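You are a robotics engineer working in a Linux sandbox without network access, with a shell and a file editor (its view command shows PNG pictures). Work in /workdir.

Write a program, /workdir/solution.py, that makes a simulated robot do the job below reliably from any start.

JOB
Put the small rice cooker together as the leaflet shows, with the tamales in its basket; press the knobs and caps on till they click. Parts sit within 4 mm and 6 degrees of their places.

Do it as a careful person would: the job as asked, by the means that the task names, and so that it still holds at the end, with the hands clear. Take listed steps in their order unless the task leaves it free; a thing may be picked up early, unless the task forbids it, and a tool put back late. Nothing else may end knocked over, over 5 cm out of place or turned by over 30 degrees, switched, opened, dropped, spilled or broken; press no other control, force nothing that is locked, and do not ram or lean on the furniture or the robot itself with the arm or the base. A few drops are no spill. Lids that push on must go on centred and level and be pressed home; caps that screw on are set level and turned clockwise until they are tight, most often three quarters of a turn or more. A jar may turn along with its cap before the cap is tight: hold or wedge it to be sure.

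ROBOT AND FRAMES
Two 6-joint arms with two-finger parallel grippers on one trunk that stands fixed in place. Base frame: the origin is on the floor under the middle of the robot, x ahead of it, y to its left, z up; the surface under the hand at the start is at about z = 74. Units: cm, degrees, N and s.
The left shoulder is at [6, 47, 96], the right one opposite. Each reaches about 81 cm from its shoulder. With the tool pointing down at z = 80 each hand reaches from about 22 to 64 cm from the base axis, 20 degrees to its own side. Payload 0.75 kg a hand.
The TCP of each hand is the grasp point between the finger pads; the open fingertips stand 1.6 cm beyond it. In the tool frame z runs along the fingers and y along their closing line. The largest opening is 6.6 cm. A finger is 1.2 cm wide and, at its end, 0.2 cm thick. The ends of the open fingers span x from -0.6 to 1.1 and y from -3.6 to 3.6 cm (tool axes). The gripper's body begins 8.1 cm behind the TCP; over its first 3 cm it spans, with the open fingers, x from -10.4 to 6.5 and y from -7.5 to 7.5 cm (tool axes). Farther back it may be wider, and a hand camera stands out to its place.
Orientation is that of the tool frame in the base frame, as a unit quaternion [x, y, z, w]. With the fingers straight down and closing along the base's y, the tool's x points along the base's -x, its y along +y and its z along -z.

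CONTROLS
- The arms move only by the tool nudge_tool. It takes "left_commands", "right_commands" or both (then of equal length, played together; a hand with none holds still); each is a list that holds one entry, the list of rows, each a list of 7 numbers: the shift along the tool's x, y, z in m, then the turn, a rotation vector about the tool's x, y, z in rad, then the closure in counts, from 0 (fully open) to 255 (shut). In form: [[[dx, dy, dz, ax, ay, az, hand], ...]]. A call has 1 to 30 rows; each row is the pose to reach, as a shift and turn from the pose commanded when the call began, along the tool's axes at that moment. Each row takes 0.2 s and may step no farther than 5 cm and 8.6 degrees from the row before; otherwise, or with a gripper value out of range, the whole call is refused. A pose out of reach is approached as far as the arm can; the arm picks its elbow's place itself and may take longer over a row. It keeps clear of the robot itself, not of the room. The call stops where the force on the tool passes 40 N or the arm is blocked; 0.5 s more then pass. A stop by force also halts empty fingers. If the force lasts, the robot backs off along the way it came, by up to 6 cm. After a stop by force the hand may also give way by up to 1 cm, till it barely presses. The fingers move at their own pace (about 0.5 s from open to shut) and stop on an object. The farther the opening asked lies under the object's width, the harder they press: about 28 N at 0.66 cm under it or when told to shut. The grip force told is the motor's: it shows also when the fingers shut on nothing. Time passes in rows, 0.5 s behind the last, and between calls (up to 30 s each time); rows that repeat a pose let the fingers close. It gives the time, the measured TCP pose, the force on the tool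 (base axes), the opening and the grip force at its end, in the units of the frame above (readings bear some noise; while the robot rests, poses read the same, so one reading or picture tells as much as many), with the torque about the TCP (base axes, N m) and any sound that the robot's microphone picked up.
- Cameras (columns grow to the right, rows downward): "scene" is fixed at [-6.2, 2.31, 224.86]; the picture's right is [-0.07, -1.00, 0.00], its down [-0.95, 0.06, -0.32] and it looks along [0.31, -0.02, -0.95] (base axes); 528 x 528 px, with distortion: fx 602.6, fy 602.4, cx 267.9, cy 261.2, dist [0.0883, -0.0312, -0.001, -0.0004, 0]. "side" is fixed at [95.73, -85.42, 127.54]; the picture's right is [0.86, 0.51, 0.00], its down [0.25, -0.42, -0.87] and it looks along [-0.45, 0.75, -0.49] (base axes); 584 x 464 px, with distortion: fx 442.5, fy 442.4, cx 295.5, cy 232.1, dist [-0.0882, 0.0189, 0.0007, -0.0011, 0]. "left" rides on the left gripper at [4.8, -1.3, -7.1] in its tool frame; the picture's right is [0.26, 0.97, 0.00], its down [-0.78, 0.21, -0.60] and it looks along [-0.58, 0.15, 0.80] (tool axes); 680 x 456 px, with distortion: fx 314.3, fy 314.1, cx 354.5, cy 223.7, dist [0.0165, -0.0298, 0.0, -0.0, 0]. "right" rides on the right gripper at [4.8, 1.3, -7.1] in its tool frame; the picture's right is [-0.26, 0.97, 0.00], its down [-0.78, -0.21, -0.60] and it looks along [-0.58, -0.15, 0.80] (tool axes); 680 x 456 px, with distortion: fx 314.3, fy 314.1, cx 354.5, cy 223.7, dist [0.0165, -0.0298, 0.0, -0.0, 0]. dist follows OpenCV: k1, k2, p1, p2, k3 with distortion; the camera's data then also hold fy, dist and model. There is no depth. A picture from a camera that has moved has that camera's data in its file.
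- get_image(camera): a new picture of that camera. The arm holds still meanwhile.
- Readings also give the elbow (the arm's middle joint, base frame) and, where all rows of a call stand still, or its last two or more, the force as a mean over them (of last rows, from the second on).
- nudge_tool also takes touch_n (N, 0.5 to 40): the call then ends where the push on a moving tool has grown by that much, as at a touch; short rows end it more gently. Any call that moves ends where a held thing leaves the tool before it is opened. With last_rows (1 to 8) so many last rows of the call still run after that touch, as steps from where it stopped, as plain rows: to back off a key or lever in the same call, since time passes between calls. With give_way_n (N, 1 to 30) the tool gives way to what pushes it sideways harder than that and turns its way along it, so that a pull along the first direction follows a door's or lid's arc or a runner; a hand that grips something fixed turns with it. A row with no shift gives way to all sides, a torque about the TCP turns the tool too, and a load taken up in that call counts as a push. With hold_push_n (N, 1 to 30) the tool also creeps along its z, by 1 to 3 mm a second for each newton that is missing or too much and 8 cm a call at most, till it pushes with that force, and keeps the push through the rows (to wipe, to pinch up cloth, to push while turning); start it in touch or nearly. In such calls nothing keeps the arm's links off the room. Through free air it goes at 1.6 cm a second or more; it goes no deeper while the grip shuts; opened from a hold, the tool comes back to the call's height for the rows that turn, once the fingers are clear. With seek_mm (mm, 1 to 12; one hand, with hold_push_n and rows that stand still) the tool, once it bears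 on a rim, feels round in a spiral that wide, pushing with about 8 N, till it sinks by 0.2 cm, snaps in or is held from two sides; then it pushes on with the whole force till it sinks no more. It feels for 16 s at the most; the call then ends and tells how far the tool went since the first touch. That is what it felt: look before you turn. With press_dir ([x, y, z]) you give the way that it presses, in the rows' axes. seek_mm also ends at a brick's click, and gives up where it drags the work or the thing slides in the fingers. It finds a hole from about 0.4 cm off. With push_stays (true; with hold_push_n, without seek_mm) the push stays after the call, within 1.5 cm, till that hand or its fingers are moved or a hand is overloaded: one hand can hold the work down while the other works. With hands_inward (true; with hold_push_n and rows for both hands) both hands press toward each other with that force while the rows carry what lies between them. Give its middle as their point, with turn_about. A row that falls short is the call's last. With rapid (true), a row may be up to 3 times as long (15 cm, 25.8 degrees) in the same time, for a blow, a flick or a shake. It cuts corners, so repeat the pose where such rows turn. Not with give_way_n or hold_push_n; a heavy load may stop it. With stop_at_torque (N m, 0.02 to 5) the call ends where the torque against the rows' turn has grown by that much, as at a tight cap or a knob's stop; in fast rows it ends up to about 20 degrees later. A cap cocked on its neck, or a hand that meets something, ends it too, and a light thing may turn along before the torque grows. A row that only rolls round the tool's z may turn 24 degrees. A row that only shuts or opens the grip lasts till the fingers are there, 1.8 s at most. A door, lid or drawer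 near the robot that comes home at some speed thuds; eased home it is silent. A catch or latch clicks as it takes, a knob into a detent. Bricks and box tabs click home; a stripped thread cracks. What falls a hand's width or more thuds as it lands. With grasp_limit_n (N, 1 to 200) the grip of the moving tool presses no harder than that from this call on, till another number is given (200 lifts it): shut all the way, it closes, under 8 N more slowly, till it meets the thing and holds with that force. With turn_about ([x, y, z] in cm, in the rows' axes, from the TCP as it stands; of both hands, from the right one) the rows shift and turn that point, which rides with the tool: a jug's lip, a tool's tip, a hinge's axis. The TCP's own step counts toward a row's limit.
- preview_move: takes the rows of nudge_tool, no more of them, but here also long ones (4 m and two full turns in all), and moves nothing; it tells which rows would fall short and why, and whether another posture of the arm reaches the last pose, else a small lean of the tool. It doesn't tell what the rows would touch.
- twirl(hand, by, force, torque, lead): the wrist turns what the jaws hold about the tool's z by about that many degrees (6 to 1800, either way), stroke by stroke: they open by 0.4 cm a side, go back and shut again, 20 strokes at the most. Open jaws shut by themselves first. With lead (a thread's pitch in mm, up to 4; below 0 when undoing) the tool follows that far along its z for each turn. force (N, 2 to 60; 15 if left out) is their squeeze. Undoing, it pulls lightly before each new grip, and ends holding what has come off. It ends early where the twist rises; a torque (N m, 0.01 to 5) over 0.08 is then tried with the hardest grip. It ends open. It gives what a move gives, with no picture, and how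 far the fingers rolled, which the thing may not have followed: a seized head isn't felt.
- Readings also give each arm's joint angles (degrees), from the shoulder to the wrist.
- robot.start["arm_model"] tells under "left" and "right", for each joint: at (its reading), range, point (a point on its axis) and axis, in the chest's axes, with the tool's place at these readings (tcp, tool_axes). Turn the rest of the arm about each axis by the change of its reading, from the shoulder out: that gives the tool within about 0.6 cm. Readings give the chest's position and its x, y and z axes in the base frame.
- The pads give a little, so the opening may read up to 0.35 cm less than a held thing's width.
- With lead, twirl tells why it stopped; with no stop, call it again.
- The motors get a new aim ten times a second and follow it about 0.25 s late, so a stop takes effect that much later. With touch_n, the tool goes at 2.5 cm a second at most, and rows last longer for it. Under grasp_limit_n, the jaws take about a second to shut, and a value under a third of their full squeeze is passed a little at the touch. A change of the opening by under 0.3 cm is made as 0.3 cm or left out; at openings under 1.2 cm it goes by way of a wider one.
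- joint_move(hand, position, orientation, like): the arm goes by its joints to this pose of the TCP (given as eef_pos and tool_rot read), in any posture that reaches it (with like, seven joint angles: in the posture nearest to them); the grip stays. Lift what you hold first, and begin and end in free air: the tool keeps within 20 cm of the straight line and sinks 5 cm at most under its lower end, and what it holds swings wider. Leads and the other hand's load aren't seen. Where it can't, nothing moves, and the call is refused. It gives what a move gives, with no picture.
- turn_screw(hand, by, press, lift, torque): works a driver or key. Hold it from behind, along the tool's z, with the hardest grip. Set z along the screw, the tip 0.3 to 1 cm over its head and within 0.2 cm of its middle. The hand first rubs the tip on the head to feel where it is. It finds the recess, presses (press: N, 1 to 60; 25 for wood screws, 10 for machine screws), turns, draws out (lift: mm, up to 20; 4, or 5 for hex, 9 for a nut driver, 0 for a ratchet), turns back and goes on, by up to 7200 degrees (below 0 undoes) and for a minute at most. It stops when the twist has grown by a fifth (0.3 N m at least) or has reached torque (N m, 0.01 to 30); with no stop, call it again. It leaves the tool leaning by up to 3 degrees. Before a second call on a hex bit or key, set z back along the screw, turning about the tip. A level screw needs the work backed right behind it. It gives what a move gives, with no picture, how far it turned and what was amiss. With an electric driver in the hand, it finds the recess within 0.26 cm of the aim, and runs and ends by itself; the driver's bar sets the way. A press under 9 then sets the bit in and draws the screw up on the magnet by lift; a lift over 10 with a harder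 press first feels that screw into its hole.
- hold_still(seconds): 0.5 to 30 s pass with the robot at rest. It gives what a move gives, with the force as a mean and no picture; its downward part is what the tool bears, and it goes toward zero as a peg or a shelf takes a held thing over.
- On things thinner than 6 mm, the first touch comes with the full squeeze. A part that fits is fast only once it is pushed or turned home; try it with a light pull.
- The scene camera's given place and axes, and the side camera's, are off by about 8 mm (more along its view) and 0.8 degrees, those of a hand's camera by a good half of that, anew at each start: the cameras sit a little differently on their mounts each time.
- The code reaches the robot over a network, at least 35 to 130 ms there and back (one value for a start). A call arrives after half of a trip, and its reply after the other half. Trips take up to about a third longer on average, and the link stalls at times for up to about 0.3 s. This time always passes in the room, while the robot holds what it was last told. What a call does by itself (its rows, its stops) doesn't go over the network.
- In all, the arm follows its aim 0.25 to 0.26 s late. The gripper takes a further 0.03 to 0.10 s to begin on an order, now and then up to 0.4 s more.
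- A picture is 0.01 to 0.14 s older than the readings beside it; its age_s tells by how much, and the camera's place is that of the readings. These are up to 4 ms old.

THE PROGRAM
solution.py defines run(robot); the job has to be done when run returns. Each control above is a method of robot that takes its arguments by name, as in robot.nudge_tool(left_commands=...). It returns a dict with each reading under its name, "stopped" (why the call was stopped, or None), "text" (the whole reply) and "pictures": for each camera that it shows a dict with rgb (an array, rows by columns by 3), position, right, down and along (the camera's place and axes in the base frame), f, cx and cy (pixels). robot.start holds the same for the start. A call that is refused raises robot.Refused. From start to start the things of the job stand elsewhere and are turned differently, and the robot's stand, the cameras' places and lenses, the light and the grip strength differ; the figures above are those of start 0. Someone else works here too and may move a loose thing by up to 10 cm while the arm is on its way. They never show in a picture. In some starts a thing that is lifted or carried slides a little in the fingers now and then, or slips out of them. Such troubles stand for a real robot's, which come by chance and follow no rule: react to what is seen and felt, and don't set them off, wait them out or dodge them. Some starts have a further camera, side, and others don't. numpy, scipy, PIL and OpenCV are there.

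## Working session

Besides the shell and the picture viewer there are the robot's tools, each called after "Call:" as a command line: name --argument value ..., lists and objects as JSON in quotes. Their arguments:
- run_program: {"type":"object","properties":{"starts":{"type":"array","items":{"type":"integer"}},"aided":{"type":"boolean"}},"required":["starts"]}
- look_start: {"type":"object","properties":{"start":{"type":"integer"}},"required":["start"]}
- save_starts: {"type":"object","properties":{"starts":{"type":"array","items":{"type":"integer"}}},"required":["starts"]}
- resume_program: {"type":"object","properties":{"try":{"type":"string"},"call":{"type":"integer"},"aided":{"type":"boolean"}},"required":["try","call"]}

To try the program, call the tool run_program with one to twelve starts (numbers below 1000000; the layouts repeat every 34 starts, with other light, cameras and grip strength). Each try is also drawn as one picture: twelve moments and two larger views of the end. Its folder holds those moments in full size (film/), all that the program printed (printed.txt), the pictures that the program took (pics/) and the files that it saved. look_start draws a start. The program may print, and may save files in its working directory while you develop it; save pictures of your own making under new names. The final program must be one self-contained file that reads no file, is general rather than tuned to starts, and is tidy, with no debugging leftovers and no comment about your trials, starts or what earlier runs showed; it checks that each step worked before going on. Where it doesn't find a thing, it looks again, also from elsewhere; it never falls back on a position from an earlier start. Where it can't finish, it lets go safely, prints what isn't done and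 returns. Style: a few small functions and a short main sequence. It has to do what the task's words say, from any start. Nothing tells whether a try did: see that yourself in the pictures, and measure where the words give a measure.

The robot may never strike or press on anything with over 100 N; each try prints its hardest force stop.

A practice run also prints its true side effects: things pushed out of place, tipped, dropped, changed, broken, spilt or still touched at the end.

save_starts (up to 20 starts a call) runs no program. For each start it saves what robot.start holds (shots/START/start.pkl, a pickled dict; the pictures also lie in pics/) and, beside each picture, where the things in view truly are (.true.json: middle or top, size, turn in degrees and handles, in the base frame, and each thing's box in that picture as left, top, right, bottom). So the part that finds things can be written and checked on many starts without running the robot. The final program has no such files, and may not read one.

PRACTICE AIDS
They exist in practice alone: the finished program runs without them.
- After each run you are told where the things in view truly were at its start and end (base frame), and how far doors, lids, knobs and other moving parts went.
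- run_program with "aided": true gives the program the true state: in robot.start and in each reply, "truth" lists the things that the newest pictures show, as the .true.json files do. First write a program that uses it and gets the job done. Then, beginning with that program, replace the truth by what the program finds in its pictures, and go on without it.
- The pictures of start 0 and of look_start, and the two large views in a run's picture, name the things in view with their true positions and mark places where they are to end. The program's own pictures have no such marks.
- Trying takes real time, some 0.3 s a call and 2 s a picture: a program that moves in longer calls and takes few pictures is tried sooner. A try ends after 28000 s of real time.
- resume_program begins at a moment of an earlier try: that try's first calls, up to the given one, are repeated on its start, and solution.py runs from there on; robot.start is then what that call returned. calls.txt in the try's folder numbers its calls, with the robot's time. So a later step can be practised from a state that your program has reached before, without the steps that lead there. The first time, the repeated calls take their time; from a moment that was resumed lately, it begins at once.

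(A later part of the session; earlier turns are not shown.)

```bash
cd /workdir; cat src/a_geometry.py src/b_shapes.py
```

```text
"""Assembles the small rice cooker. Units are cm, degrees and N; poses are 4 x 4 matrices."""
import contextlib
import functools
import itertools
from collections import Counter, namedtuple

import cv2
import numpy as np
from scipy.spatial import cKDTree
from scipy.spatial.transform import Rotation

# ---------------------------------------------------------------- geometry

EX, EY, EZ = np.eye(3)
TABLE = 74.0


class Trouble(Exception):
    """A step did not work out."""


def unit(v):
    return v / np.maximum(np.linalg.norm(v, axis=-1, keepdims=True), 1e-9)


def frame(position=(0, 0, 0), rotation=np.eye(3)):
    pose = np.zeros(np.broadcast_shapes(np.shape(position)[:-1], np.shape(rotation)[:-2]) + (4, 4))
    pose[..., :3, :3], pose[..., :3, 3], pose[..., 3, 3] = rotation, position, 1
    return pose


def inv(pose):
    return np.linalg.inv(pose)


def apply(pose, points):
    """The points in the pose's parent frame; a stack of poses gives a stack of results."""
    origin = pose[:3, 3] if pose.ndim == 2 else pose[..., None, :3, 3]
    return np.asarray(points, float) @ np.swapaxes(pose[..., :3, :3], -1, -2) + origin


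def turn(axis, degrees):
    """Rotation matrices about a unit axis."""
    a = np.radians(degrees)[..., None, None]
    cross = np.cross(np.eye(3), axis)
    return np.eye(3) + np.sin(a) * cross + (1 - np.cos(a)) * (cross @ cross)


def upright(position, yaw=0.0):
    return frame(position, turn(EZ, yaw))


def angle(a, b):
    return np.degrees(np.arccos(np.clip(np.sum(unit(a) * unit(b), -1), -1, 1)))


def heading(v):
    return np.degrees(np.arctan2(v[..., 1], v[..., 0]))


def wrap(degrees, period=360):
    return (degrees + period / 2) % period - period / 2


def shifted(pose, by):
    return frame(pose[..., :3, 3] + by, pose[..., :3, :3])


def twisted(pose, twist):
    """The pose after a shift and a turn (rad) about its own origin, both in its parent's axes."""
    return frame(pose[:3, 3] + twist[:3], Rotation.from_rotvec(twist[3:]).as_matrix() @ pose[:3, :3])


def twist_between(a, b):
    return np.r_[b[:3, 3] - a[:3, 3], Rotation.from_matrix(b[:3, :3] @ a[:3, :3].T).as_rotvec()]


def spread(position, degrees):
    """Standard deviations of a twist, from numbers or triples."""
    return np.r_[np.broadcast_to(position, 3), np.radians(np.broadcast_to(degrees, 3))]
# ---------------------------------------------------------------- shapes

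class Shape:
    """A union of tubes and boxes, with samples along the edges that a camera can see."""

    def __init__(self):
        self.tubes, self.boxes, self.edges = [], [], np.zeros((0, 12))

    def edge(self, points, tangents, normals, rounding, swing=45, crease=0.5):
        """Edge samples: the surface normal swings by +-swing about `normals`, round `points`."""
        columns = np.broadcast_arrays(points, tangents, normals, [rounding, np.radians(swing), crease])
        self.edges = np.vstack([self.edges, np.hstack(columns)])
        return self

    def line(self, a, b, count, normal, rounding=0.0, swing=0, crease=1):
        return self.edge(np.linspace(a, b, count + 2)[1:-1], unit(np.subtract(b, a)), normal, rounding, swing, crease)

    def rim(self, radius, z, out, up, rounding=0.08, at=(0, 0), crease=0.5):
        radial = turn(EZ, np.arange(0, 360, 12 if radius < 3 else 4)) @ EX
        points = radial * (radius - out * rounding) + [*at, z - up * rounding]
        return self.edge(points, np.cross(EZ, radial), unit(out * radial + up * EZ), rounding,
                         45 if out and up else 90, crease)

    def tube(self, radius, z0, z1, bore=0, at=(0, 0), rounding=0.08, rims=True):
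        self.tubes.append((*at, z0, z1, radius, bore, 0.06 + 0.3 * rounding))
        self.line((*at, z0), (*at, z1), int(np.clip(3 * (z1 - z0), 1, 14)), EX, radius, 180, 0)
        if rims:
            self.rim(radius, z0, 1, -1, rounding, at).rim(radius, z1, 1, 1, rounding, at)
        if rims and bore:
            self.rim(bore, z1, -1, 1, rounding, at)
        return self

    def box(self, centre, half, rounding):
        self.boxes.append((*centre, *half, 0.06 + 0.45 * rounding))
        core = np.array(half) - rounding
        for i, along in enumerate(np.eye(3)):
            u, v = np.roll(along, 1), np.roll(along, 2)
            for side in (u + v, u - v, v - u, -u - v):
                self.line(centre + (side - along) * core, centre + (side + along) * core, min(int(4 * half[i]) + 1, 14),
                          unit(side), rounding, 45, 0.3 * (rounding < 0.5))
        return self

    def outline(self, eye):
        """Points, tangents, outward normals and weights of the edges that face the eye."""
        p, t, m = self.edges[:, :3], self.edges[:, 3:6], self.edges[:, 6:9]
        rounding, swing, crease = self.edges[:, 9:].T
        sight = eye - p
        sight -= np.sum(sight * t, 1)[:, None] * t
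        sine = np.minimum(rounding / (np.linalg.norm(sight, axis=1) + 1e-6), 1)[:, None]
        sight = unit(sight)
        aside = np.sqrt(1 - sine ** 2) * np.cross(t, sight)
        normals = np.array([sine * sight + aside, sine * sight - aside, m])
        weight = 1.0 * (np.sum(normals * m, 2) >= np.cos(swing))
        weight[2] = crease * (np.sum(sight * m, 1) > np.sin(swing))
        k, i = np.nonzero(weight)
        return p[i] + rounding[i, None] * normals[k, i], t[i], normals[k, i], weight[k, i]

    def hides(self, points, eye):
        """Which of the points this shape hides from the eye."""
        ray = eye - points
        ray[np.abs(ray) < 1e-9] = 1e-9
        hidden = np.zeros(len(points), bool)
        for x, y, z0, z1, radius, bore, slack in self.tubes:
            span = np.sort((np.array([[z0 + slack], [z1 - slack]]) - points[:, 2]) / ray[:, 2], 0).clip(0, 1)
            start, way = points[:, :2] - (x, y), ray[:, :2]
            nearest = np.clip(-np.sum(start * way, 1) / np.sum(way * way, 1), *span)
            r = np.linalg.norm(start + np.array([nearest, *span])[..., None] * way, axis=2)
            hidden |= (span[1] > span[0]) & (r[0] < radius - slack) & (r[1:].max(0) > bore + slack * (bore > 0))
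        for box in np.array(self.boxes):
            half = box[3:6] - box[6]
            span = np.sort([(box[:3] - half - points) / ray, (box[:3] + half - points) / ray], 0)
            hidden |= span[0].max(1).clip(0) < span[1].min(1).clip(None, 1)
        return hidden

    def hulls(self):
        """The corner points of each convex piece."""
        ring, corners = turn(EZ, np.arange(0, 360, 20)) @ EX, np.array(list(itertools.product((-1, 1), repeat=3)))
        return ([np.vstack([ring * radius + [x, y, z] for z in (z0, z1)]) for x, y, z0, z1, radius, *_ in self.tubes]
                + [box[:3] + corners * box[3:6] for box in np.array(self.boxes)])

    def corners(self):
        return np.vstack(self.hulls())

    def distance(self, points):
        """Signed distance of the points from the shape; narrow bores count as filled."""
        best = np.full(len(points), np.inf)
        gaps = [np.abs(points - box[:3]) - box[3:6] for box in np.array(self.boxes)]
        for x, y, z0, z1, radius, bore, _ in self.tubes:
            r = np.hypot(points[:, 0] - x, points[:, 1] - y)
            across = np.maximum(r - radius, bore - r) if bore > 3 else r - radius
            gaps.append(np.c_[across, np.maximum(z0 - points[:, 2], points[:, 2] - z1)])
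        for gap in gaps:
            best = np.minimum(best, np.linalg.norm(gap.clip(0), axis=1) + gap.max(1).clip(None, 0))
        return best


def body_shape():
    """Origin under the axis; x to the right as seen from the console, y to the back."""
    shape = Shape().tube(9.2, 1.7, 11.5, 7.85, rims=False).tube(8.87, 0, 3.3, rims=False)
    shape.rim(9.19, 11.53, 1, 1, 0.02, crease=0.2).rim(7.86, 11.5, -1, 1, 0.05, crease=0).rim(7.85, 11.35, 1, 1, 0.01)
    shape.rim(9.2, 1.7, 1, -1, 0.3).rim(8.87, 0, 1, -1, 0.05).box((0, -10.5, 2.02), (5.0, 4.5, 2.02), 0.6)
    for x in (-2.6, 2.6):
        shape.tube(0.4, 4.0, 4.9, at=(x, -12.9), rounding=0.05)
    return shape.tube(2.37, 7.25, 8.4, 1.87, (-9.3, -8.4), 0.06).tube(2.06, 7.25, 8.4, 1.57, (9.3, -8.4), 0.06)


def pot_shape():
    shape = Shape().tube(7.55, 0, 9.4, 7.3, rims=False).rim(7.5, 0.05, 1, -1, 0.3).rim(7.44, 9.44, 0, 1, 0.1)
    shape.tubes.append((0, 0, 0, 0.3, 7.5, 0, 0.08))
    return shape


def basket_shape():
    shape = Shape().tube(8.38, 0.82, 5.0, 8.12, rims=False).tube(8.2, 0.6, 1.2, rims=False)
    for y, half in ((2.12, 4.95), (-2.12, 4.95), (6.36, 3.5), (-6.36, 3.5)):
        shape.box((0, y, 1.435), (half, 0.18, 0.235), 0.02)
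    return shape.rim(8.38, 0.83, 1, -1).rim(8.245, 5.0, 0, 1, 0.125).rim(8.1, 1.22, -1, 1, 0.01)


def outer_lid_shape():
    shape = Shape().tube(8.94, 0.03, 2.4, rounding=0.15).tube(1.7, 2.4, 4.0, 0.9)
    return shape.tube(1.0, 2.4, 3.6, 0.57, (5.5, 0)).rim(0.5, 2.4, -1, 1, 0.02, (-5.5, 0), 1)


def tamale_shape():
    shape = Shape().box((0, 0, 1.14), (4.0, 1.39, 1.14), 0.74)
    for corner in np.array(list(itertools.product((-1, 1), repeat=3))):
        tangents = turn(unit(corner), np.arange(0, 180, 15)) @ unit(np.cross(corner, EZ))
        shape.edge(corner * [3.26, 0.65, 0.4] + 1.14 * EZ, tangents, unit(corner), 0.74, 40, 0)
    return shape


def paddle_shape():
    shape = Shape().tube(0.9, 0, 10.2)
    shape.boxes += [(0, 0, 13.3, 2.4, 0.3, 1.9, 0.15), (0, 0, 13.3, 1.3, 0.3, 3.55, 0.15)]
    radial = turn(EY, np.arange(-150, 151, 7.5)) @ EZ
    outward = unit(radial / [2.6, 1, 3.7])
    for face in (EY, -EY):
        shape.edge(radial * [2.55, 0, 3.65] + 13.3 * EZ + 0.25 * face, np.cross(EY, outward), unit(outward + face), 0.05)
    return shape


def leaflet_shape():
    shape, corners = Shape(), np.array([(0, -21.1, 0), (0, 21.1, 0), (0, 21.1, 30), (0, -21.1, 30)])
    shape.boxes.append((0.3, 0, 15, 0.3, 21.1, 15, 0.15))
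    for a, b in zip(corners, np.roll(corners, 1, 0)):
        shape.line(a, b, 30, unit(a + b - 30 * EZ), 0.01, 90, 0)
    return shape


def finger_edges(opening):
    """The sharp edges of both fingers in the tool frame."""
    shape, tip, heel = Shape(), (0.88, 0, 1.64), (-0.12, 0, 1.64)
    for side in (1, -1):
        for a, b, count in ((tip, heel, 6), (heel, (-2.12, 0.55, -4), 20), ((0.88, 0.2, 1.64), (1.72, 1.97, -2.5), 20)):
            a, b = (np.add(p, opening / 2 * EY) * [1, side, 1] for p in (a, b))
            shape.line(a, b, count, unit([4.8, 0, -7.1] - a))
    return shape


def finger_hulls(opening):
    """Corner points of the convex pieces of both fingers in the tool frame."""
    blade = [(x, y, 1.64) for x in (-0.12, 0.88) for y in (0, 0.2)]
    blade += [(1.95, 0.5, -3.6), (1.9, 2.35, -3.3), (-2.55, 0.65, -5.2), (-2.55, 2.5, -5.2)]
    knuckle = [(x, y, z) for y in (0.55, 2.5) for x, z in ((1.9, -3.4), (2.4, -4.2), (2.45, -5), (1.9, -5.6), (-2.5, -5.2))]
    return [np.add(piece, opening / 2 * EY) * [1, side, 1] for side in (1, -1) for piece in (blade, knuckle)]


SHAPES = {
    "body": body_shape(), "pot": pot_shape(), "basket": basket_shape(), "outer lid": outer_lid_shape(),
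    "inner lid": Shape().tube(8.42, 0.77, 0.98, rounding=0.05).tube(0.8, 1.0, 4.2).tube(0.53, 4.2, 5.2),
    "drip cup": Shape().tube(2.29, 3.18, 4.8, 1.65).tube(1.68, 0, 3.18),
    "paddle holder": Shape().tube(1.99, 4.45, 6.1, 1.13).tube(1.42, 0, 4.45),
    "float valve": Shape().tube(0.79, 1.22, 2.7).tube(0.4, 0, 1.22, rounding=0.04),
    "lid knob": Shape().tube(1.9, 0, 1.79).rim(1.05, 2.2, 1, 1, 0.02),
    "vent cap": Shape().tube(1.45, 0, 1.7, rounding=0.12),
    "timer knob": Shape().tube(1.35, 0, 1.8, rounding=0.12),
    "button cap": Shape().tube(1.05, 0, 1.6, rounding=0.12),
    "tamale": tamale_shape(), "paddle": paddle_shape(), "leaflet": leaflet_shape(),
    "paddle socket": Shape().tube(1.5, 0, 3.45, 0.92), "valve socket": Shape().tube(1.02, 0, 1.0, 0.45),
}
```

```bash
cd /workdir; cat src/c_vision.py src/d_belief.py
```

```text
# ---------------------------------------------------------------- pictures

GAMMA = 2.2
WOOD = (188, 154, 114)


def table_grid(cell, low=(22, -68), high=(84, 68)):
    x, y = np.meshgrid(np.arange(low[0], high[0], cell), np.arange(low[1], high[1], cell))
    return np.dstack([x, y, np.full_like(x, TABLE + 0.2, float)])


def sample(image, pixels):
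    flat = np.float32(pixels).reshape(len(pixels), -1, 2)
    values = cv2.remap(image, flat, None, cv2.INTER_LINEAR, borderMode=cv2.BORDER_REPLICATE)
    return values.reshape(pixels.shape[:-1] + image.shape[2:])


def slopes(rgb):
    """Fine and coarse slopes in linear light, each with the gain that evens out dark and bright places."""
    layers = []
    for blur, boost in ((0.7, 40), (2.5, 100)):
        tone = cv2.GaussianBlur(np.float32(rgb / 255) ** GAMMA, (0, 0), blur)
        level = cv2.blur(tone.mean(2), (3, 3)) ** (1 / GAMMA) + 0.02
        gain = boost / (level + 0.2) / (GAMMA * level ** (GAMMA - 1))
        layers.append([cv2.Sobel(tone, cv2.CV_32F, *order, scale=1 / 8) for order in ((1, 0), (0, 1))] + [gain])
    return layers


def camera_pose(picture):
    axes = np.array([picture["right"], picture["down"], picture["along"]], float).T
    return frame(picture["position"], Rotation.from_matrix(axes).as_matrix())


class View:
    """One picture, with the camera that took it."""

    def __init__(self, picture, camera):
        self.rgb, self.camera, self.pose = picture["rgb"], camera, camera.pose
        self.focal = np.array([picture["f"], picture.get("fy", picture["f"])])
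        self.centre = np.array([picture["cx"], picture["cy"]])
        self.dist = np.array(picture.get("dist", np.zeros(5)), float)
        self.free = np.ones(self.rgb.shape[:2], np.uint8)
        self.layers = slopes(self.rgb)

    def without(self, hulls, margin):
        """The picture's free part less the convex hulls of these point sets."""
        covered = np.zeros_like(self.free)
        for points in hulls:
            if np.all((points - self.pose[:3, 3]) @ self.pose[:3, 2] > -1):
                cv2.fillConvexPoly(covered, cv2.convexHull(np.int32(self.project(points).clip(-3000, 3000))), 1)
        return self.free * (1 - cv2.dilate(covered, np.ones((2 * margin + 1,) * 2, np.uint8)))

    def cover(self, centres, radii):
        """Takes the balls out of the picture's free part."""
        offsets = centres - self.pose[:3, 3]
        depth, distance = offsets @ self.pose[:3, 2], np.linalg.norm(offsets, axis=1)
        ahead = depth > 0.5 * distance
        sizes = (self.focal[0] * radii * distance)[ahead] / depth[ahead] ** 2 + 3
        for pixel, size in zip(self.project(centres[ahead]), sizes):
            cv2.circle(self.free, np.int32(pixel), int(size), 0, -1)

    def fineness(self, thing):
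        """How much wider than usual the thing's edges scatter in this picture, because it is near."""
        nearest = np.linalg.norm(apply(thing.pose, thing.shape.corners) - self.pose[:3, 3], axis=1).min()
        return float(np.clip(self.focal[0] / nearest / 22, 1, 2))

    def colours(self):
        """Lightness, redness and blueness of each pixel, as log ratios to those of the wooden table."""
        pixels = self.project(table_grid(1.5).reshape(-1, 3))
        seen = np.float32(sample(self.rgb, np.vstack([pixels[self.shows(pixels)], self.centre])))
        seen = seen[(seen[:, 2] < 0.78 * seen[:, 0]) & (seen[:, 0] > seen[:, 1]) & (seen[:, 0] > 60)]
        log = np.log((self.rgb + np.float32(8)) / (np.median(np.vstack([seen, WOOD]), 0) + 8))
        return np.float32(np.dstack([log.mean(2), log[..., 0] - log[..., 1], log[..., 2] - log[..., 1]]))

    def project(self, points):
        local = (points - self.pose[:3, 3]) @ self.pose[:3, :3]
        xy = local[..., :2] / np.maximum(local[..., 2:], 0.05)
        x, y = xy[..., :1], xy[..., 1:]
        k1, k2, p1, p2, k3 = self.dist
        r2 = np.minimum(x * x + y * y, 2.2)
        xy = xy * (1 + r2 * (k1 + r2 * (k2 + r2 * k3)) + 2 * p1 * y + 2 * p2 * x) + r2 * [p2, p1]
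        return xy * self.focal + self.centre

    def shows(self, pixels):
        size = np.array(self.free.shape[::-1])
        cell = np.clip(pixels, 0, size - 1).astype(int)
        return np.all((pixels > 2) & (pixels < size - 3), -1) & (self.free[cell[..., 1], cell[..., 0]] > 0)

    def edginess(self, pixels, normals, coarse=False):
        """Strength (0..1) of an edge across the normals at pixels (samples, places, 2), and the raw slope."""
        gx, gy, gain = (sample(layer, pixels) for layer in self.layers[int(coarse)])
        nx, ny = normals[:, None, :1], normals[:, None, 1:]
        across = np.linalg.norm(gx * nx + gy * ny, axis=2)
        excess = ((across - 1.5 * np.linalg.norm(gy * nx - gx * ny, axis=2)) * gain - 0.15).clip(0)
        return excess / (excess + 1.2), across

    def outline(self, thing, others):
        """Points, pixels, outward pixel normals and weights of the thing's visible edges."""
        eye, pose = self.pose[:3, 3], thing.pose
        points, tangents, normals, weight = thing.shape.outline(apply(inv(pose), eye))
        points, ahead, outward = (apply(pose, points + 0.02 * d) for d in (0, tangents, normals))
        pixels = self.project(points)
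        keep = self.shows(pixels)
        for other in [thing] + [other for other in others if other is not thing]:
            if keep.any():
                local = inv(other.pose)
                keep[keep] = ~other.shape.hides(apply(local, points[keep]), apply(local, eye))
        points, pixels = points[keep], pixels[keep]
        across = unit(self.project(ahead[keep]) - pixels)[:, ::-1] * [1, -1]
        across *= np.where(np.sum(across * (self.project(outward[keep]) - pixels), 1) < 0, -1, 1)[:, None]
        return points, pixels, across, weight[keep]

    def peaks(self, pixels, normals, reach):
        """Offsets and strengths of the picture's edges along each normal."""
        steps = np.arange(-np.ceil(reach) - 1, np.ceil(reach) + 2)
        strength, slope = self.edginess(pixels[:, None] + steps[:, None] * normals[:, None], normals)
        before, here, after = slope[:, :-2], slope[:, 1:-1], slope[:, 2:]
        peak = (here > before) & (here >= after)
        offsets = steps[1:-1] + peak * 0.5 * (after - before) / np.maximum(2 * here - before - after, 1e-6)
        return offsets, strength[:, 1:-1] * peak

    def support(self, thing, others, reach=1.5):
        """The share of the thing's visible outline that lies on edges, and how much outline there is."""
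        _, pixels, normals, weight = self.outline(thing, others)
        if len(pixels) < 4:
            return 0.0, 0.0
        reach *= self.fineness(thing)
        offsets, strength = self.peaks(pixels, normals, reach)
        return weight @ (strength * (np.abs(offsets) < reach)).max(1) / weight.sum(), weight.sum()

    def best_shift(self, pixels, normals, weight, reach):
        """The shift in pixels that lays an outline best on the picture's edges."""
        pick = np.linspace(0, len(pixels) - 1, min(len(pixels), 200)).astype(int)
        steps = np.linspace(-reach, reach, 51)
        shifts = np.stack(np.meshgrid(steps, steps), -1).reshape(-1, 2)
        places = pixels[pick, None] + shifts
        strength = np.where(self.shows(places), self.edginess(places, normals[pick], reach > 25)[0], 0.15)
        score = cv2.GaussianBlur((weight[pick] @ strength).reshape(51, 51), (0, 0), 1.0).ravel()
        return shifts[np.argmax(score * (1 - 0.15 * np.sum(shifts ** 2, 1) / reach ** 2))]
# ---------------------------------------------------------------- what is where, and how surely

class Node:
    """A pose relative to a parent node, or to the base frame."""

    def __init__(self, local, parent=None):
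        self.local, self.parent = local, parent

    @property
    def pose(self):
        return self.parent.pose @ self.local if self.parent else self.local

    def rides_on(self, node):
        return self is node or bool(self.parent and self.parent.rides_on(node))

    def motions(self):
        """The twists, in the parent's axes, that go with the node's six unknowns."""
        return np.eye(6)

    def correct(self, step):
        self.local = twisted(self.local, step)


class Thing(Node):
    def __init__(self, name, local, parent=None, shape=None):
        super().__init__(local, parent)
        self.name, self.shape = name, shape or SHAPES[name]
        self.step, self.placings, self.clicked = None, 0, False


class Belief:
    """A Kalman filter over nodes, fed by fitting outlines to the edges in pictures."""

    def __init__(self):
        self.slots, self.cov, self.random = {}, np.zeros((0, 0)), np.random.default_rng(0)

    def doubt(self, node, deviations, keep=0.0):
        """Makes the node as uncertain as told; `keep` is the share of the old error that stays."""
        if node not in self.slots:
            self.slots[node] = slice(len(self.cov), len(self.cov) + 6)
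            self.cov = np.pad(self.cov, (0, 6))
        slot = self.slots[node]
        self.cov[slot] *= keep
        self.cov[:, slot] *= keep
        self.cov[slot, slot] += np.diag(np.square(deviations))
        return node

    def save(self):
        return self.cov.copy(), [(node, dict(vars(node))) for node in self.slots]

    def restore(self, saved):
        self.cov = saved[0].copy()
        for node, state in saved[1]:
            vars(node).update(state)

    def correct(self, step):
        for node, slot in self.slots.items():
            node.correct(step[slot])

    def jacobian(self, node):
        """How the node twists about the base frame's origin for each unknown."""
        result = np.zeros((6, len(self.cov)))
        while node:
            if node in self.slots:
                own = np.kron(np.eye(2), node.parent.pose[:3, :3] if node.parent else np.eye(3)) @ node.motions()
                own[:3] += np.cross(node.pose[:3, 3], own[3:].T).T
                result[:, self.slots[node]] = own
            node = node.parent
        return result

    def pixel_jacobian(self, view, thing, points, normals):
        """How far the thing's points move along the pixel normals for each unknown."""
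        pixels = view.project(points)
        slope = np.stack([np.sum((view.project(points + 0.01 * d) - pixels) * normals, 1) for d in np.eye(3)], 1) / 0.01
        return np.hstack([slope, np.cross(points, slope)]) @ (self.jacobian(thing) - self.jacobian(view.camera))

    def update(self, jacobian, residual, deviations):
        spreads = jacobian @ self.cov @ jacobian.T + np.diag(np.square(deviations))
        gain = np.linalg.solve(spreads, jacobian @ self.cov).T
        self.correct(gain @ residual)
        self.cov = self.cov - gain @ spreads @ gain.T

    def level(self, node, height):
        """Takes in that the node stands level on its parent, at this height."""
        residual = np.array([height - node.local[2, 3], node.local[1, 2], -node.local[0, 2]])
        self.update(np.eye(len(self.cov))[self.slots[node]][2:5], residual, spread(0.03, 0.15)[2:5])

    def follow(self, views):
        for view in views:
            if view.camera in self.slots:
                view.pose = view.camera.pose

    def lock(self, view, thing, others):
        """Looks for the thing as widely as it is uncertain, and moves the belief there."""
        self.follow([view])
        points, pixels, normals, weight = view.outline(thing, others)
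        if len(points) > 15:
            jacobian = self.pixel_jacobian(view, thing, np.tile(points.mean(0), (2, 1)), np.eye(2))
            reach = min(3 * np.linalg.eigvalsh(jacobian @ self.cov @ jacobian.T).max() ** 0.5, 110)
            if reach > 6:
                self.update(jacobian, view.best_shift(pixels, normals, weight, reach), [1 + 0.04 * reach] * 2)
                self.follow([view])

    def measure(self, views, things, others, reach):
        """For all outline samples: their jacobian, their weight, and the edges (offsets, strengths) within reach."""
        self.follow(views)
        rows = []
        for view, thing in itertools.product(views, things):
            points, pixels, normals, weight = view.outline(thing, others)
            if len(points) > 3:
                scale = view.focal[0] / np.linalg.norm(points - view.pose[:3, 3], axis=1)
                weight = weight / (1 + weight.sum() / 100) / (1 + (scale / 20) ** 2)
                rows.append((self.pixel_jacobian(view, thing, points, normals), weight, *view.peaks(pixels, normals, reach)))
        return [np.concatenate(column) for column in zip(*rows)]

    def grope(self, views, things, others, reach=30):
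        """The step, of very many within the doubt, that lays most of the things' outlines on edges."""
        found = self.measure(views, things, others, reach)
        if not found:
            return 0.0
        jacobian, weight, _, strength = found
        root = np.linalg.cholesky(self.cov)
        left, sizes, right = np.linalg.svd(jacobian @ root, full_matrices=False)
        ways, rows = (left * sizes)[:, :12], np.arange(len(weight))
        nearby = np.lib.stride_tricks.sliding_window_view(np.pad(strength ** 2, ((0, 0), (10, 10))), 19, 1)
        trials = 1.2 * self.random.normal(size=(6000, ways.shape[1]))
        for width in (4, 3, 2.3, 1.8, 1.4, 1.2):
            profile = (nearby * np.exp(-0.5 * np.square(np.arange(-9, 10) / width))).max(2)
            cells = np.rint(trials @ ways.T).astype(int).clip(-reach - 1, reach + 1) + reach + 1
            score = 400 * profile[rows, cells] @ weight / (weight.sum() + 10) - 0.5 * np.sum(trials ** 2, 1)
            best = trials[np.argsort(-score)[:200]]
            jitter = np.minimum(0.35 * width / (ways.std(0) + 1e-6), 0.5) * self.random.normal(size=(15, *best.shape))
            trials = np.vstack([best, *(best + jitter)])
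        return root @ right[:12].T @ best[0]

    def fit(self, views, things, others, reaches=(6, 3, 2), moved=0.0):
        """Lays the things' outlines on the edges that lie within reach (pixels) of them, after a first step."""
        prior = information = np.linalg.inv(self.cov)
        moved = moved + np.zeros(len(prior))
        self.correct(moved)
        for reach in reaches:
            found = self.measure(views, things, others, reach)
            if not found:
                break
            jacobian, weight, offsets, strength = found
            step = np.zeros(len(prior))
            for width in reach * np.array([0.5, 0.45, 0.4, 0.35, 0.3, 0.27]):
                likely = strength * np.exp(-0.5 * ((offsets - (jacobian @ step)[:, None]) / width) ** 2)
                total = likely.sum(1) + 1e-9
                trust = weight * total / (total + 0.15) / (2 * width ** 2 + 2)
                information = (jacobian.T * trust) @ jacobian + prior
                pull = jacobian.T @ (trust * (likely * offsets).sum(1) / total) - prior @ moved
                step = np.linalg.solve(information, pull)
            self.correct(step)
            moved += step
        self.cov = np.linalg.inv(information)
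        self.follow(views)
```

```bash
cd /workdir; cat src/e_arm.py src/f_find.py
```

```text
# ---------------------------------------------------------------- arms

UPPER_ARM, FOREARM, HAND = 30.59, 30.0, 20.0
JOINT_AXES = (EZ, EY, EY, EZ, EY, EZ)
JOINT_RANGE = np.array([[-170, -85, 12, -171, 12, -171], [170, 81, 162, 171, 124, 171]])
STIFFNESS = np.array([160, 240, 300, 55, 110, 50])  # N m per rad
WIDEST = 6.59
PAD = np.array([0.35, 0, 1.0])


def links(q):
    """The frames of the six joints and of the tool, relative to the shoulder, for stacks of joint angles."""
    frames = [np.eye(4)]
    for i, (axis, length) in enumerate(zip(JOINT_AXES, (0, 0, UPPER_ARM, FOREARM, 0, 0))):
        frames.append(frames[-1] @ frame(length * EZ, turn(axis, q[..., i])))
    return frames[1:] + [frames[-1] @ frame(HAND * EZ)]


def joint_angles(tool):
    """The elbow-up joint angles for stacks of tool poses relative to the shoulder; NaN beyond reach."""
    wrist = tool[..., :3, 3] - HAND * tool[..., :3, 2]
    span = np.linalg.norm(wrist, axis=-1)
    span = np.where((span < UPPER_ARM + FOREARM) & (span > 5), span, np.nan)
    lift = np.degrees(np.arccos((UPPER_ARM ** 2 + span ** 2 - FOREARM ** 2) / (2 * UPPER_ARM * span)))
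    elbow = np.degrees(np.arccos((span ** 2 - UPPER_ARM ** 2 - FOREARM ** 2) / (2 * UPPER_ARM * FOREARM)))
    waist, shoulder = heading(wrist), angle(wrist, EZ) - lift
    hand = turn(EY, -shoulder - elbow) @ turn(EZ, -waist) @ tool[..., :3, :3]
    return np.stack([waist, shoulder, elbow, heading(hand[..., 2]), angle(hand[..., 2], EZ),
                     heading(hand[..., 2, :] * [-1, 1, 1])], -1)


def pointing(azimuth, tilt, roll=0.0):
    """A tool rotation whose fingers lean from straight down toward the azimuth, the camera beneath them."""
    return turn(EZ, azimuth) @ turn(EY, np.subtract(180, tilt)) @ turn(EZ, roll)


def lead(q, drift):
    """How far the command has to lead each joint against its sag, and its friction in the way it drifts."""
    out = UPPER_ARM * np.sin(np.radians(q[1])) + FOREARM * np.sin(np.radians(q[1] + q[2]))
    sag = np.array([0, 0.044 * out - 0.7, 0.45, 0, 0.3, 0])
    friction = np.array([0.14, 0.023 * out, 0.35, 0.25, 0.25, 0.2])
    return friction * drift - sag


def hand_balls(opening, side):
    """Rows of x, y, z and radius that cover the hand in the tool frame, with some room round its bulky parts."""
    balls = [(5.5, -1.45 * side, -7.8, 1.75), (4.3, -side, -10.2, 2)] + [(0, 0, z, 3.8) for z in (-12.5, -15, -18)]
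    balls += [(x, y, -9, 1.8) for x in (-0.7, 0.7) for y in np.linspace(-6.4, 6.4, 7)]
    balls += [(x, y, z, 2.2) for x in (-9, -6.5) for y in (-1, 1) for z in (-11, -13)]
    for finger in (1, -1):
        balls += [(x, finger * (opening / 2 + 1.5), z, 1.25) for x in (-1.4, 1.4) for z in (-4.6, -6.6)]
        for up in (0.1, 0.7, 1.5, 2.4, 3.5, 4.8):
            radius = 0.1 + 0.167 * up
            balls += [(x, finger * (opening / 2 + 0.1 + 0.263 * up), 1.64 - up, radius + 0.04 * up)
                      for x in (radius - 0.12 - 0.355 * up, 0.88 + 0.204 * up - radius)]
    return np.array(balls)


class Joints(Node):
    """The way from shoulder to tool; its unknowns are the offsets of the joints' readings."""

    def __init__(self, parent):
        self.parent, self.read, self.offsets = parent, np.zeros(6), np.zeros(6)

    @property
    def local(self):
        return links(self.read + self.offsets)[-1]

    def motions(self):
        *joints, tool = links(self.read + self.offsets)
        axes = [joint[:3, :3] @ axis for joint, axis in zip(joints, JOINT_AXES)]
        return np.array([np.r_[np.cross(a, tool[:3, 3] - joint[:3, 3]), a] for joint, a in zip(joints, axes)]).T

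    def correct(self, step):
        self.offsets = self.offsets + np.degrees(step)


class Arm:
    """One arm with its hand and camera. Poses are true ones; joint angles are as the motors read them."""

    def __init__(self, robot, belief, name):
        self.robot, self.belief, self.name, self.side = robot, belief, name, 1 if name == "left" else -1
        self.shoulder = frame(np.add(robot.start["chest position"], (6, 47 * self.side, 0)))
        self.base = belief.doubt(Node(self.shoulder), spread(0.9, (0.25, 0.25, 0.01)))
        self.joints = belief.doubt(Joints(self.base), np.radians([1.2, 1.2, 1.5, 3, 3, 3]))
        self.tool = belief.doubt(Node(np.eye(4), self.joints), spread(0.1, 0.25))
        self.pinch = belief.doubt(Node(frame(PAD), self.tool), spread(0.1, 1))
        self.drift, self.bias, self.grip, self.reply = np.zeros(6), np.zeros(6), 0, robot.start
        self.held, self.grasp, self.clicked = None, None, False
        self.joints.read = joint_angles(inv(self.shoulder) @ self.read_pose())
        mount = inv(self.read_pose()) @ camera_pose(robot.start["pictures"][name])
        self.camera = belief.doubt(Node(mount, self.tool), spread(0.5, 0.3))

    def reading(self, what):
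        return self.reply[f"{self.name}_{what}"]

    def read_pose(self):
        return frame(self.reading("eef_pos"), Rotation.from_quat(self.reading("tool_rot")).as_matrix())

    @property
    def q(self):
        return self.joints.read

    def stand(self, q):
        """Takes note of new joint angles; the small error that the arm's model leaves fades as it moves."""
        keep = np.exp(-np.abs(q - self.q) @ [1, 1, 1, 0.4, 0.4, 0.3] / 60)
        self.joints.read = q
        self.tool.local = twisted(np.eye(4), keep * twist_between(np.eye(4), self.tool.local))
        self.belief.doubt(self.tool, spread(0.1, 0.25) * np.sqrt(1.01 - keep ** 2), keep)

    def solve(self, poses):
        return joint_angles(inv(self.base.pose) @ poses @ inv(self.tool.local)) - self.joints.offsets

    def pose_at(self, q):
        return self.base.pose @ links(q + self.joints.offsets)[-1] @ self.tool.local

    def balls(self, q, opening):
        """Centres and radii of balls that cover the arm, for stacks of joint angles."""
        frames, hand = links(q + self.joints.offsets), hand_balls(opening, self.side)
        shoulder, elbow, wrist, tool = (self.base.pose @ frames[i] for i in (1, 2, 4, 6))
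        steps = np.linspace(0, 1, 8)[:, None]
        limbs = [a[..., None, :3, 3] * (1 - steps) + b[..., None, :3, 3] * steps for a, b in ((shoulder, elbow), (elbow, wrist))]
        return np.concatenate([apply(tool @ self.tool.local, hand[:, :3]), *limbs], -2), np.r_[hand[:, 3], [6] * 8, [4.5] * 8]

    def send(self, poses, **options):
        """One call through command poses that are given relative to the present command."""
        rows = [[*(pose[:3, 3] / 100), *Rotation.from_matrix(pose[:3, :3]).as_rotvec(), self.grip] for pose in poses]
        self.reply = self.robot.nudge_tool(**{f"{self.name}_commands": [np.array(rows, float).tolist()]}, **options)
        self.clicked |= any(sound in str(self.reply.get("heard")) for sound in ("snap", "click"))
        if self.reply.get("heard"):  # DBG
            note("heard", self.reply["heard"])  # DBG
        q = joint_angles(inv(self.shoulder) @ self.read_pose())
        if not np.isnan(q).any():
            self.stand(q)
        if self.reply["stopped"]:
            self.drift, self.bias = np.zeros(6), np.zeros(6)
            raise Trouble(f"the {self.name} arm was stopped: {self.reply['stopped']}")

    def command(self, commands, pace):
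        """Moves the command through these joint angles, the first being the present ones."""
        poses = links(evenly(np.array(commands), pace))[-1]
        for first in range(0, len(poses) - 1, 29):
            part = inv(poses[first]) @ poses[first + 1:first + 30]
            self.send([*part, part[-1]])

    def go(self, path, pace=1.0):
        """Goes through the joint angles of the path, leading each joint by its friction."""
        commands = [self.q + lead(self.q, self.drift)]
        for before, q in zip([self.q, *path], path):
            self.drift = np.clip(self.drift + (q - before) / 0.04, -1, 1)
            commands += [before + lead(before, self.drift), q + lead(q, self.drift)]
        self.command(commands, pace)

    def push(self, force):
        """Bends the soft joints so that the pads press straight down with this force on what bears them."""
        motions = self.joints.motions()
        lever = motions[:3] + np.cross(motions[3:].T, self.joints.local[:3, :3] @ PAD).T
        before, self.bias = self.bias, np.degrees(-force * lever[2] / 100 / STIFFNESS)
        self.command([self.q + before, self.q + self.bias], 0.35)

    def line(self, goal):
        """The joint angles along a straight way to a pose."""
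        start = self.tool.pose
        twist = twist_between(start, goal)
        count = int(np.linalg.norm(twist * [1, 1, 1, 15, 15, 15])) + 1
        path = self.solve(np.array([twisted(start, twist * (i + 1) / count) for i in range(count)]))
        if not np.all((path > JOINT_RANGE[0] - 4) & (path < JOINT_RANGE[1] + 3)):
            raise Trouble(f"the {self.name} arm cannot reach there")
        return path

    def move(self, goal, pace=0.35):
        self.go(self.line(goal), pace)

    def lag(self, goal):
        """From where the pads would be at the goal to where they are."""
        return apply(self.tool.pose, PAD) - apply(goal, PAD)

    def set_fingers(self, opening, **options):
        self.grip = float(np.clip(255 * (1 - opening / WIDEST), 0, 255))
        for _ in range(3):
            with contextlib.suppress(Trouble):
                return self.send([np.eye(4)] * 2, **options)

    @property
    def opening(self):
        return self.reading("opening")


def evenly(path, pace):
    """Joint angles along the path, a row apart, with a soft start and end."""
    path = np.concatenate([np.linspace(a, b, 6, endpoint=False) for a, b in zip(path, path[1:])] + [path[-1:]])
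    poses = links(path)[-1]
    shift = np.linalg.norm(np.diff(poses[:, :3, 3], axis=0), axis=1)
    swing = Rotation.from_matrix((inv(poses[:-1]) @ poses[1:])[:, :3, :3]).magnitude()
    way = np.r_[0, np.cumsum(np.maximum(shift / 4.0, np.degrees(swing) / 7.5) / pace + 1e-9)]
    speed = np.convolve(np.ones(int(way[-1]) + 1), np.ones(1 if way[-1] < 1 else 3))
    marks = np.r_[0, np.cumsum(speed)] / speed.sum() * way[-1]
    return np.stack([np.interp(marks, way, joint) for joint in path.T], 1)
# ---------------------------------------------------------------- finding things

# mean and deviation of lightness, redness and blueness (see View.colours)
WHITE = (0.40, -0.17, 0.23), (0.22, 0.10, 0.10)
GREY = (0.17, -0.16, 0.26), (0.20, 0.09, 0.10)
BLACK = (-1.15, -0.13, 0.28), (0.40, 0.15, 0.20)
GREEN = (-0.45, -0.60, -0.32), (0.45, 0.18, 0.18)
BLUE = (-0.20, -0.50, 0.62), (0.45, 0.17, 0.20)
RED = (-0.60, 0.85, 0.00), (0.45, 0.35, 0.25)
ORANGE = (-0.30, 0.45, -0.55), (0.40, 0.20, 0.25)
MAIZE = (0.12, -0.04, -0.17), (0.22, 0.07, 0.08)

# Half length and half width from above, height, and the least turn after which it looks the same (0: round).
Kind = namedtuple("Kind", "colour length width height period")
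KINDS = {
    "body": Kind(WHITE, 9.2, 9.2, 11.5, 360), "basket": Kind(GREEN, 8.3, 8.3, 5.0, 180),
    "pot": Kind(BLACK, 7.5, 7.5, 9.4, 0), "outer lid": Kind(WHITE, 8.9, 8.9, 2.4, 360),
    "inner lid": Kind(GREY, 8.4, 8.4, 1.0, 0), "drip cup": Kind(BLUE, 2.3, 2.3, 4.8, 0),
    "vent cap": Kind(GREEN, 1.45, 1.45, 1.7, 0), "button cap": Kind(ORANGE, 1.05, 1.05, 1.6, 0),
    "float valve": Kind(RED, 0.8, 0.8, 2.7, 0), "paddle holder": Kind(BLACK, 2.0, 2.0, 6.1, 0),
    "lid knob": Kind(BLACK, 1.9, 1.9, 2.2, 0), "paddle": Kind(WHITE, 0.9, 0.9, 17.0, 180),
    "timer knob": Kind(GREY, 1.35, 1.35, 1.8, 0), "tamale": Kind(MAIZE, 3.9, 1.3, 2.2, 180),
    "leaflet": Kind(WHITE, 21, 21, 30, 360),
    "paddle socket": Kind(BLACK, 0.9, 0.9, 3.45, 0), "valve socket": Kind(BLACK, 0.5, 0.5, 1.0, 0),
}
BIG = ("body", "basket", "pot", "outer lid", "inner lid")
TOP_HEAVY = ("paddle", "float valve")
FIXTURES = ("leaflet", "paddle socket", "valve socket")
WHOLE_TABLE = (22, -68), (84, 68)

# A way to rest on the table: the pose over the middle of its footprint, that footprint at some heights,
# the turns that have to be tried, and how likely it is.
Stance = namedtuple("Stance", "pose length width heights yaws odds")


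def stances(name):
    kind = KINDS[name]
    if name == "leaflet":
        return [Stance(frame(rotation=turn(EY, 28.6)), 0, 0, [10], np.arange(-10, 11, 5), 1.0)]
    heights = np.arange(kind.height - 0.2, 1.5, -3.5) if name.startswith("paddle") else [kind.height - 0.2]
    yaws = np.arange(0, kind.period + 1e-3, 4 if name in BIG else 12)
    standing = Stance(np.eye(4), kind.length, kind.width, heights, yaws, 1.0)
    on_side = frame((-kind.height / 2, 0, kind.width), turn(EY, 90) @ turn(EZ, 90))
    lying = Stance(on_side, kind.height / 2, kind.width, [1.5 * kind.width], np.arange(0, 360, 15), 0.9)
    return [standing] if name in (*BIG, *FIXTURES, "tamale") else [standing, lying]


def oblong(stance):
    return stance.length > stance.width + 1


def colour_maps(views, masks, colour, grid, heights):
    """For each place of the grid: how much the views see the colour at these heights, and how much they see."""
    sums = 0.0
    for view, mask in zip(views, masks):
        misfit = np.square((view.colours - np.float32(colour[0])) / np.float32(colour[1])).sum(2)
        layers = np.float32(np.dstack([mask * np.exp(-0.5 * misfit), mask]))
        sharpness = np.minimum(view.focal[0] / np.linalg.norm(grid - view.pose[:3, 3], axis=2) / 8, 1) ** 2
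        for height in heights:
            pixels = view.project(grid + height * EZ)
            sums += sample(layers, pixels) * (sharpness * view.shows(pixels) / len(heights) / len(views))[..., None]
    return np.float32(sums)


def contrast(maps, stance, yaw, cell, wall):
    """How much more of the colour lies on the footprint than just round it, wherever it is laid."""
    reach = int((max(stance.length, stance.width) + 1.5) / cell)
    x, y = (np.dstack(np.mgrid[-reach:reach + 1, -reach:reach + 1][::-1] * cell) @ turn(EZ, yaw)[:2, :2]).transpose(2, 0, 1)
    outside = np.hypot((np.abs(x) - abs(stance.length - stance.width)).clip(0), y) - stance.width
    inner, outer = (cv2.filter2D(maps, -1, np.float32(zone / zone.sum()))
                    for zone in ((outside < 0) & (outside > -wall), (outside > 0.3) & (outside < 1.4)))
    return inner[..., 0] / (inner[..., 1] + 0.02) - 0.8 * outer[..., 0] / (outer[..., 1] + 0.005)


def coloured_places(name, stance, views, masks, area):
    """The places whose colours look most like the thing."""
    cell = 0.6 if name in BIG else 0.35
    grid = table_grid(cell, *area)
    maps = colour_maps(views, masks, KINDS[name].colour, grid, stance.heights)
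    yaws = np.arange(0, 180, 10 if oblong(stance) else 180)
    scores = np.array([contrast(maps, stance, yaw, cell, 1.5 if name == "body" else 99) for yaw in yaws])
    best = scores.max(0)
    for _ in range(3 if name in BIG else 10):
        spot = np.unravel_index(best.argmax(), best.shape)
        if best[spot] > max(0.03, 0.25 * scores.max()):
            for reverse in (0, 180) if oblong(stance) and stance.odds < 1 else (0,):
                yield upright(grid[spot], yaws[scores[:, spot[0], spot[1]].argmax()] + reverse)
        best[np.linalg.norm(grid - grid[spot], axis=2) < max(3, stance.length)] = 0


class Guess:
    """A thing put on trial at some place, with the views that show that place best."""

    def __init__(self, name, stance, place, views, others):
        self.stance, self.anchor, self.large = stance, Node(place), name in BIG or name == "leaflet"
        self.thing, middle = Thing(name, stance.pose, self.anchor), place[:3, 3] + EZ * stance.heights[0] / 2
        self.views = sorted((view for view in views if view.shows(view.project(middle))),
                            key=lambda view: np.linalg.norm(view.pose[:3, 3] - middle) / view.focal[0])[:5]
        self.others = [other for other in others if np.linalg.norm(other.pose[:3, 3] - middle) < 25]
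        self.score = self.slide(3.5 if self.large else 2.1, 21)

    def slide(self, reach, count):
        """Moves along the table to where the edges fit best, and tells how much speaks for that place."""
        steps = np.linspace(-reach, reach, count)
        slides = np.dstack([*np.meshgrid(steps, steps), np.zeros((count, count))]).reshape(-1, 3)
        score = np.zeros(len(slides))
        for view in self.views:
            points, pixels, normals, weight = (column[::2] for column in view.outline(self.thing, self.others))
            if len(points):
                rates = np.stack([view.project(points + d) - pixels for d in np.eye(3)], 1)
                coarse = self.large and np.abs(rates[0]).max() > 5
                score += weight @ (view.edginess(pixels[:, None] + slides @ rates, normals, coarse)[0] - 0.2)
        score = cv2.GaussianBlur(score.reshape(count, count), (0, 0), 0.7)
        self.anchor.local = shifted(self.anchor.local, slides[score.argmax()])
        return score.max()

    def settle(self, reaches):
        belief = Belief()
        belief.doubt(self.anchor, spread((0.6, 0.6, 0.2), looseness(self.thing.name) / (1 if len(self.views) > 1 else 3)))
        belief.fit(self.views, [self.thing], self.others, reaches)

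    def refine(self):
        self.settle((7, 4) if self.large else (4,))
        place, turns = self.anchor.local, []
        for yaw in [0] if oblong(self.stance) or self.thing.name == "leaflet" else self.stance.yaws:
            self.anchor.local = place @ upright((0, 0, 0), yaw)
            turns.append((self.slide(0, 1) if self.large else self.slide(1, 11), self.anchor.local))
        self.anchor.local = max(turns, key=lambda option: option[0])[1]
        self.settle((5, 3, 2))
        middle = apply(self.thing.pose, [[0, 0, min(KINDS[self.thing.name].height / 2, 3)]])
        apart = all(other.shape.distance(apply(inv(other.pose), middle))[0] > 0 for other in self.others)
        self.score = apart * self.stance.odds * agreement(self.views, self.thing, self.others)
        return self


def agreement(views, thing, others):
    """The share of the thing's outline that lies on edges, over the views; little outline counts for less."""
    shares, amounts = np.array([view.support(thing, others) for view in views] + [(0, 8)]).T
    return shares @ amounts / amounts.sum()


def looseness(name):
    """How far a thing may tilt (degrees) where it lies on the edge of a mat, and how far it may be turned."""
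    return np.array([1, 1, 0]) * min(6, 9 / KINDS[name].length) + [0, 0, 10]


def find(name, views, others, area=WHOLE_TABLE, everywhere=False):
    """The best guess for a thing that is none of the others, and its score. Goes by colour, or tries everywhere."""
    masks = [view.without([apply(other.pose, hull) for other in others for hull in other.shape.hulls()], 2)
             for view in views]
    best, score = None, 0.0
    for stance in stances(name):
        if everywhere:
            spots = table_grid(7 if name in BIG or name == "leaflet" else 4, *area).reshape(-1, 3)
            places = [upright(spot, yaw) for spot in spots for yaw in (stance.yaws if name == "leaflet" else [0])]
        else:
            places = coloured_places(name, stance, views, masks, area)
        guesses = sorted((Guess(name, stance, place, views, others) for place in places), key=lambda guess: -guess.score)
        for guess in guesses[:4]:
            if guess.views and score < 0.52 and guess.refine().score > score:
                best, score = Thing(name, guess.thing.pose), guess.score
        if score >= 0.52 or everywhere:
            break
    return best, score
```

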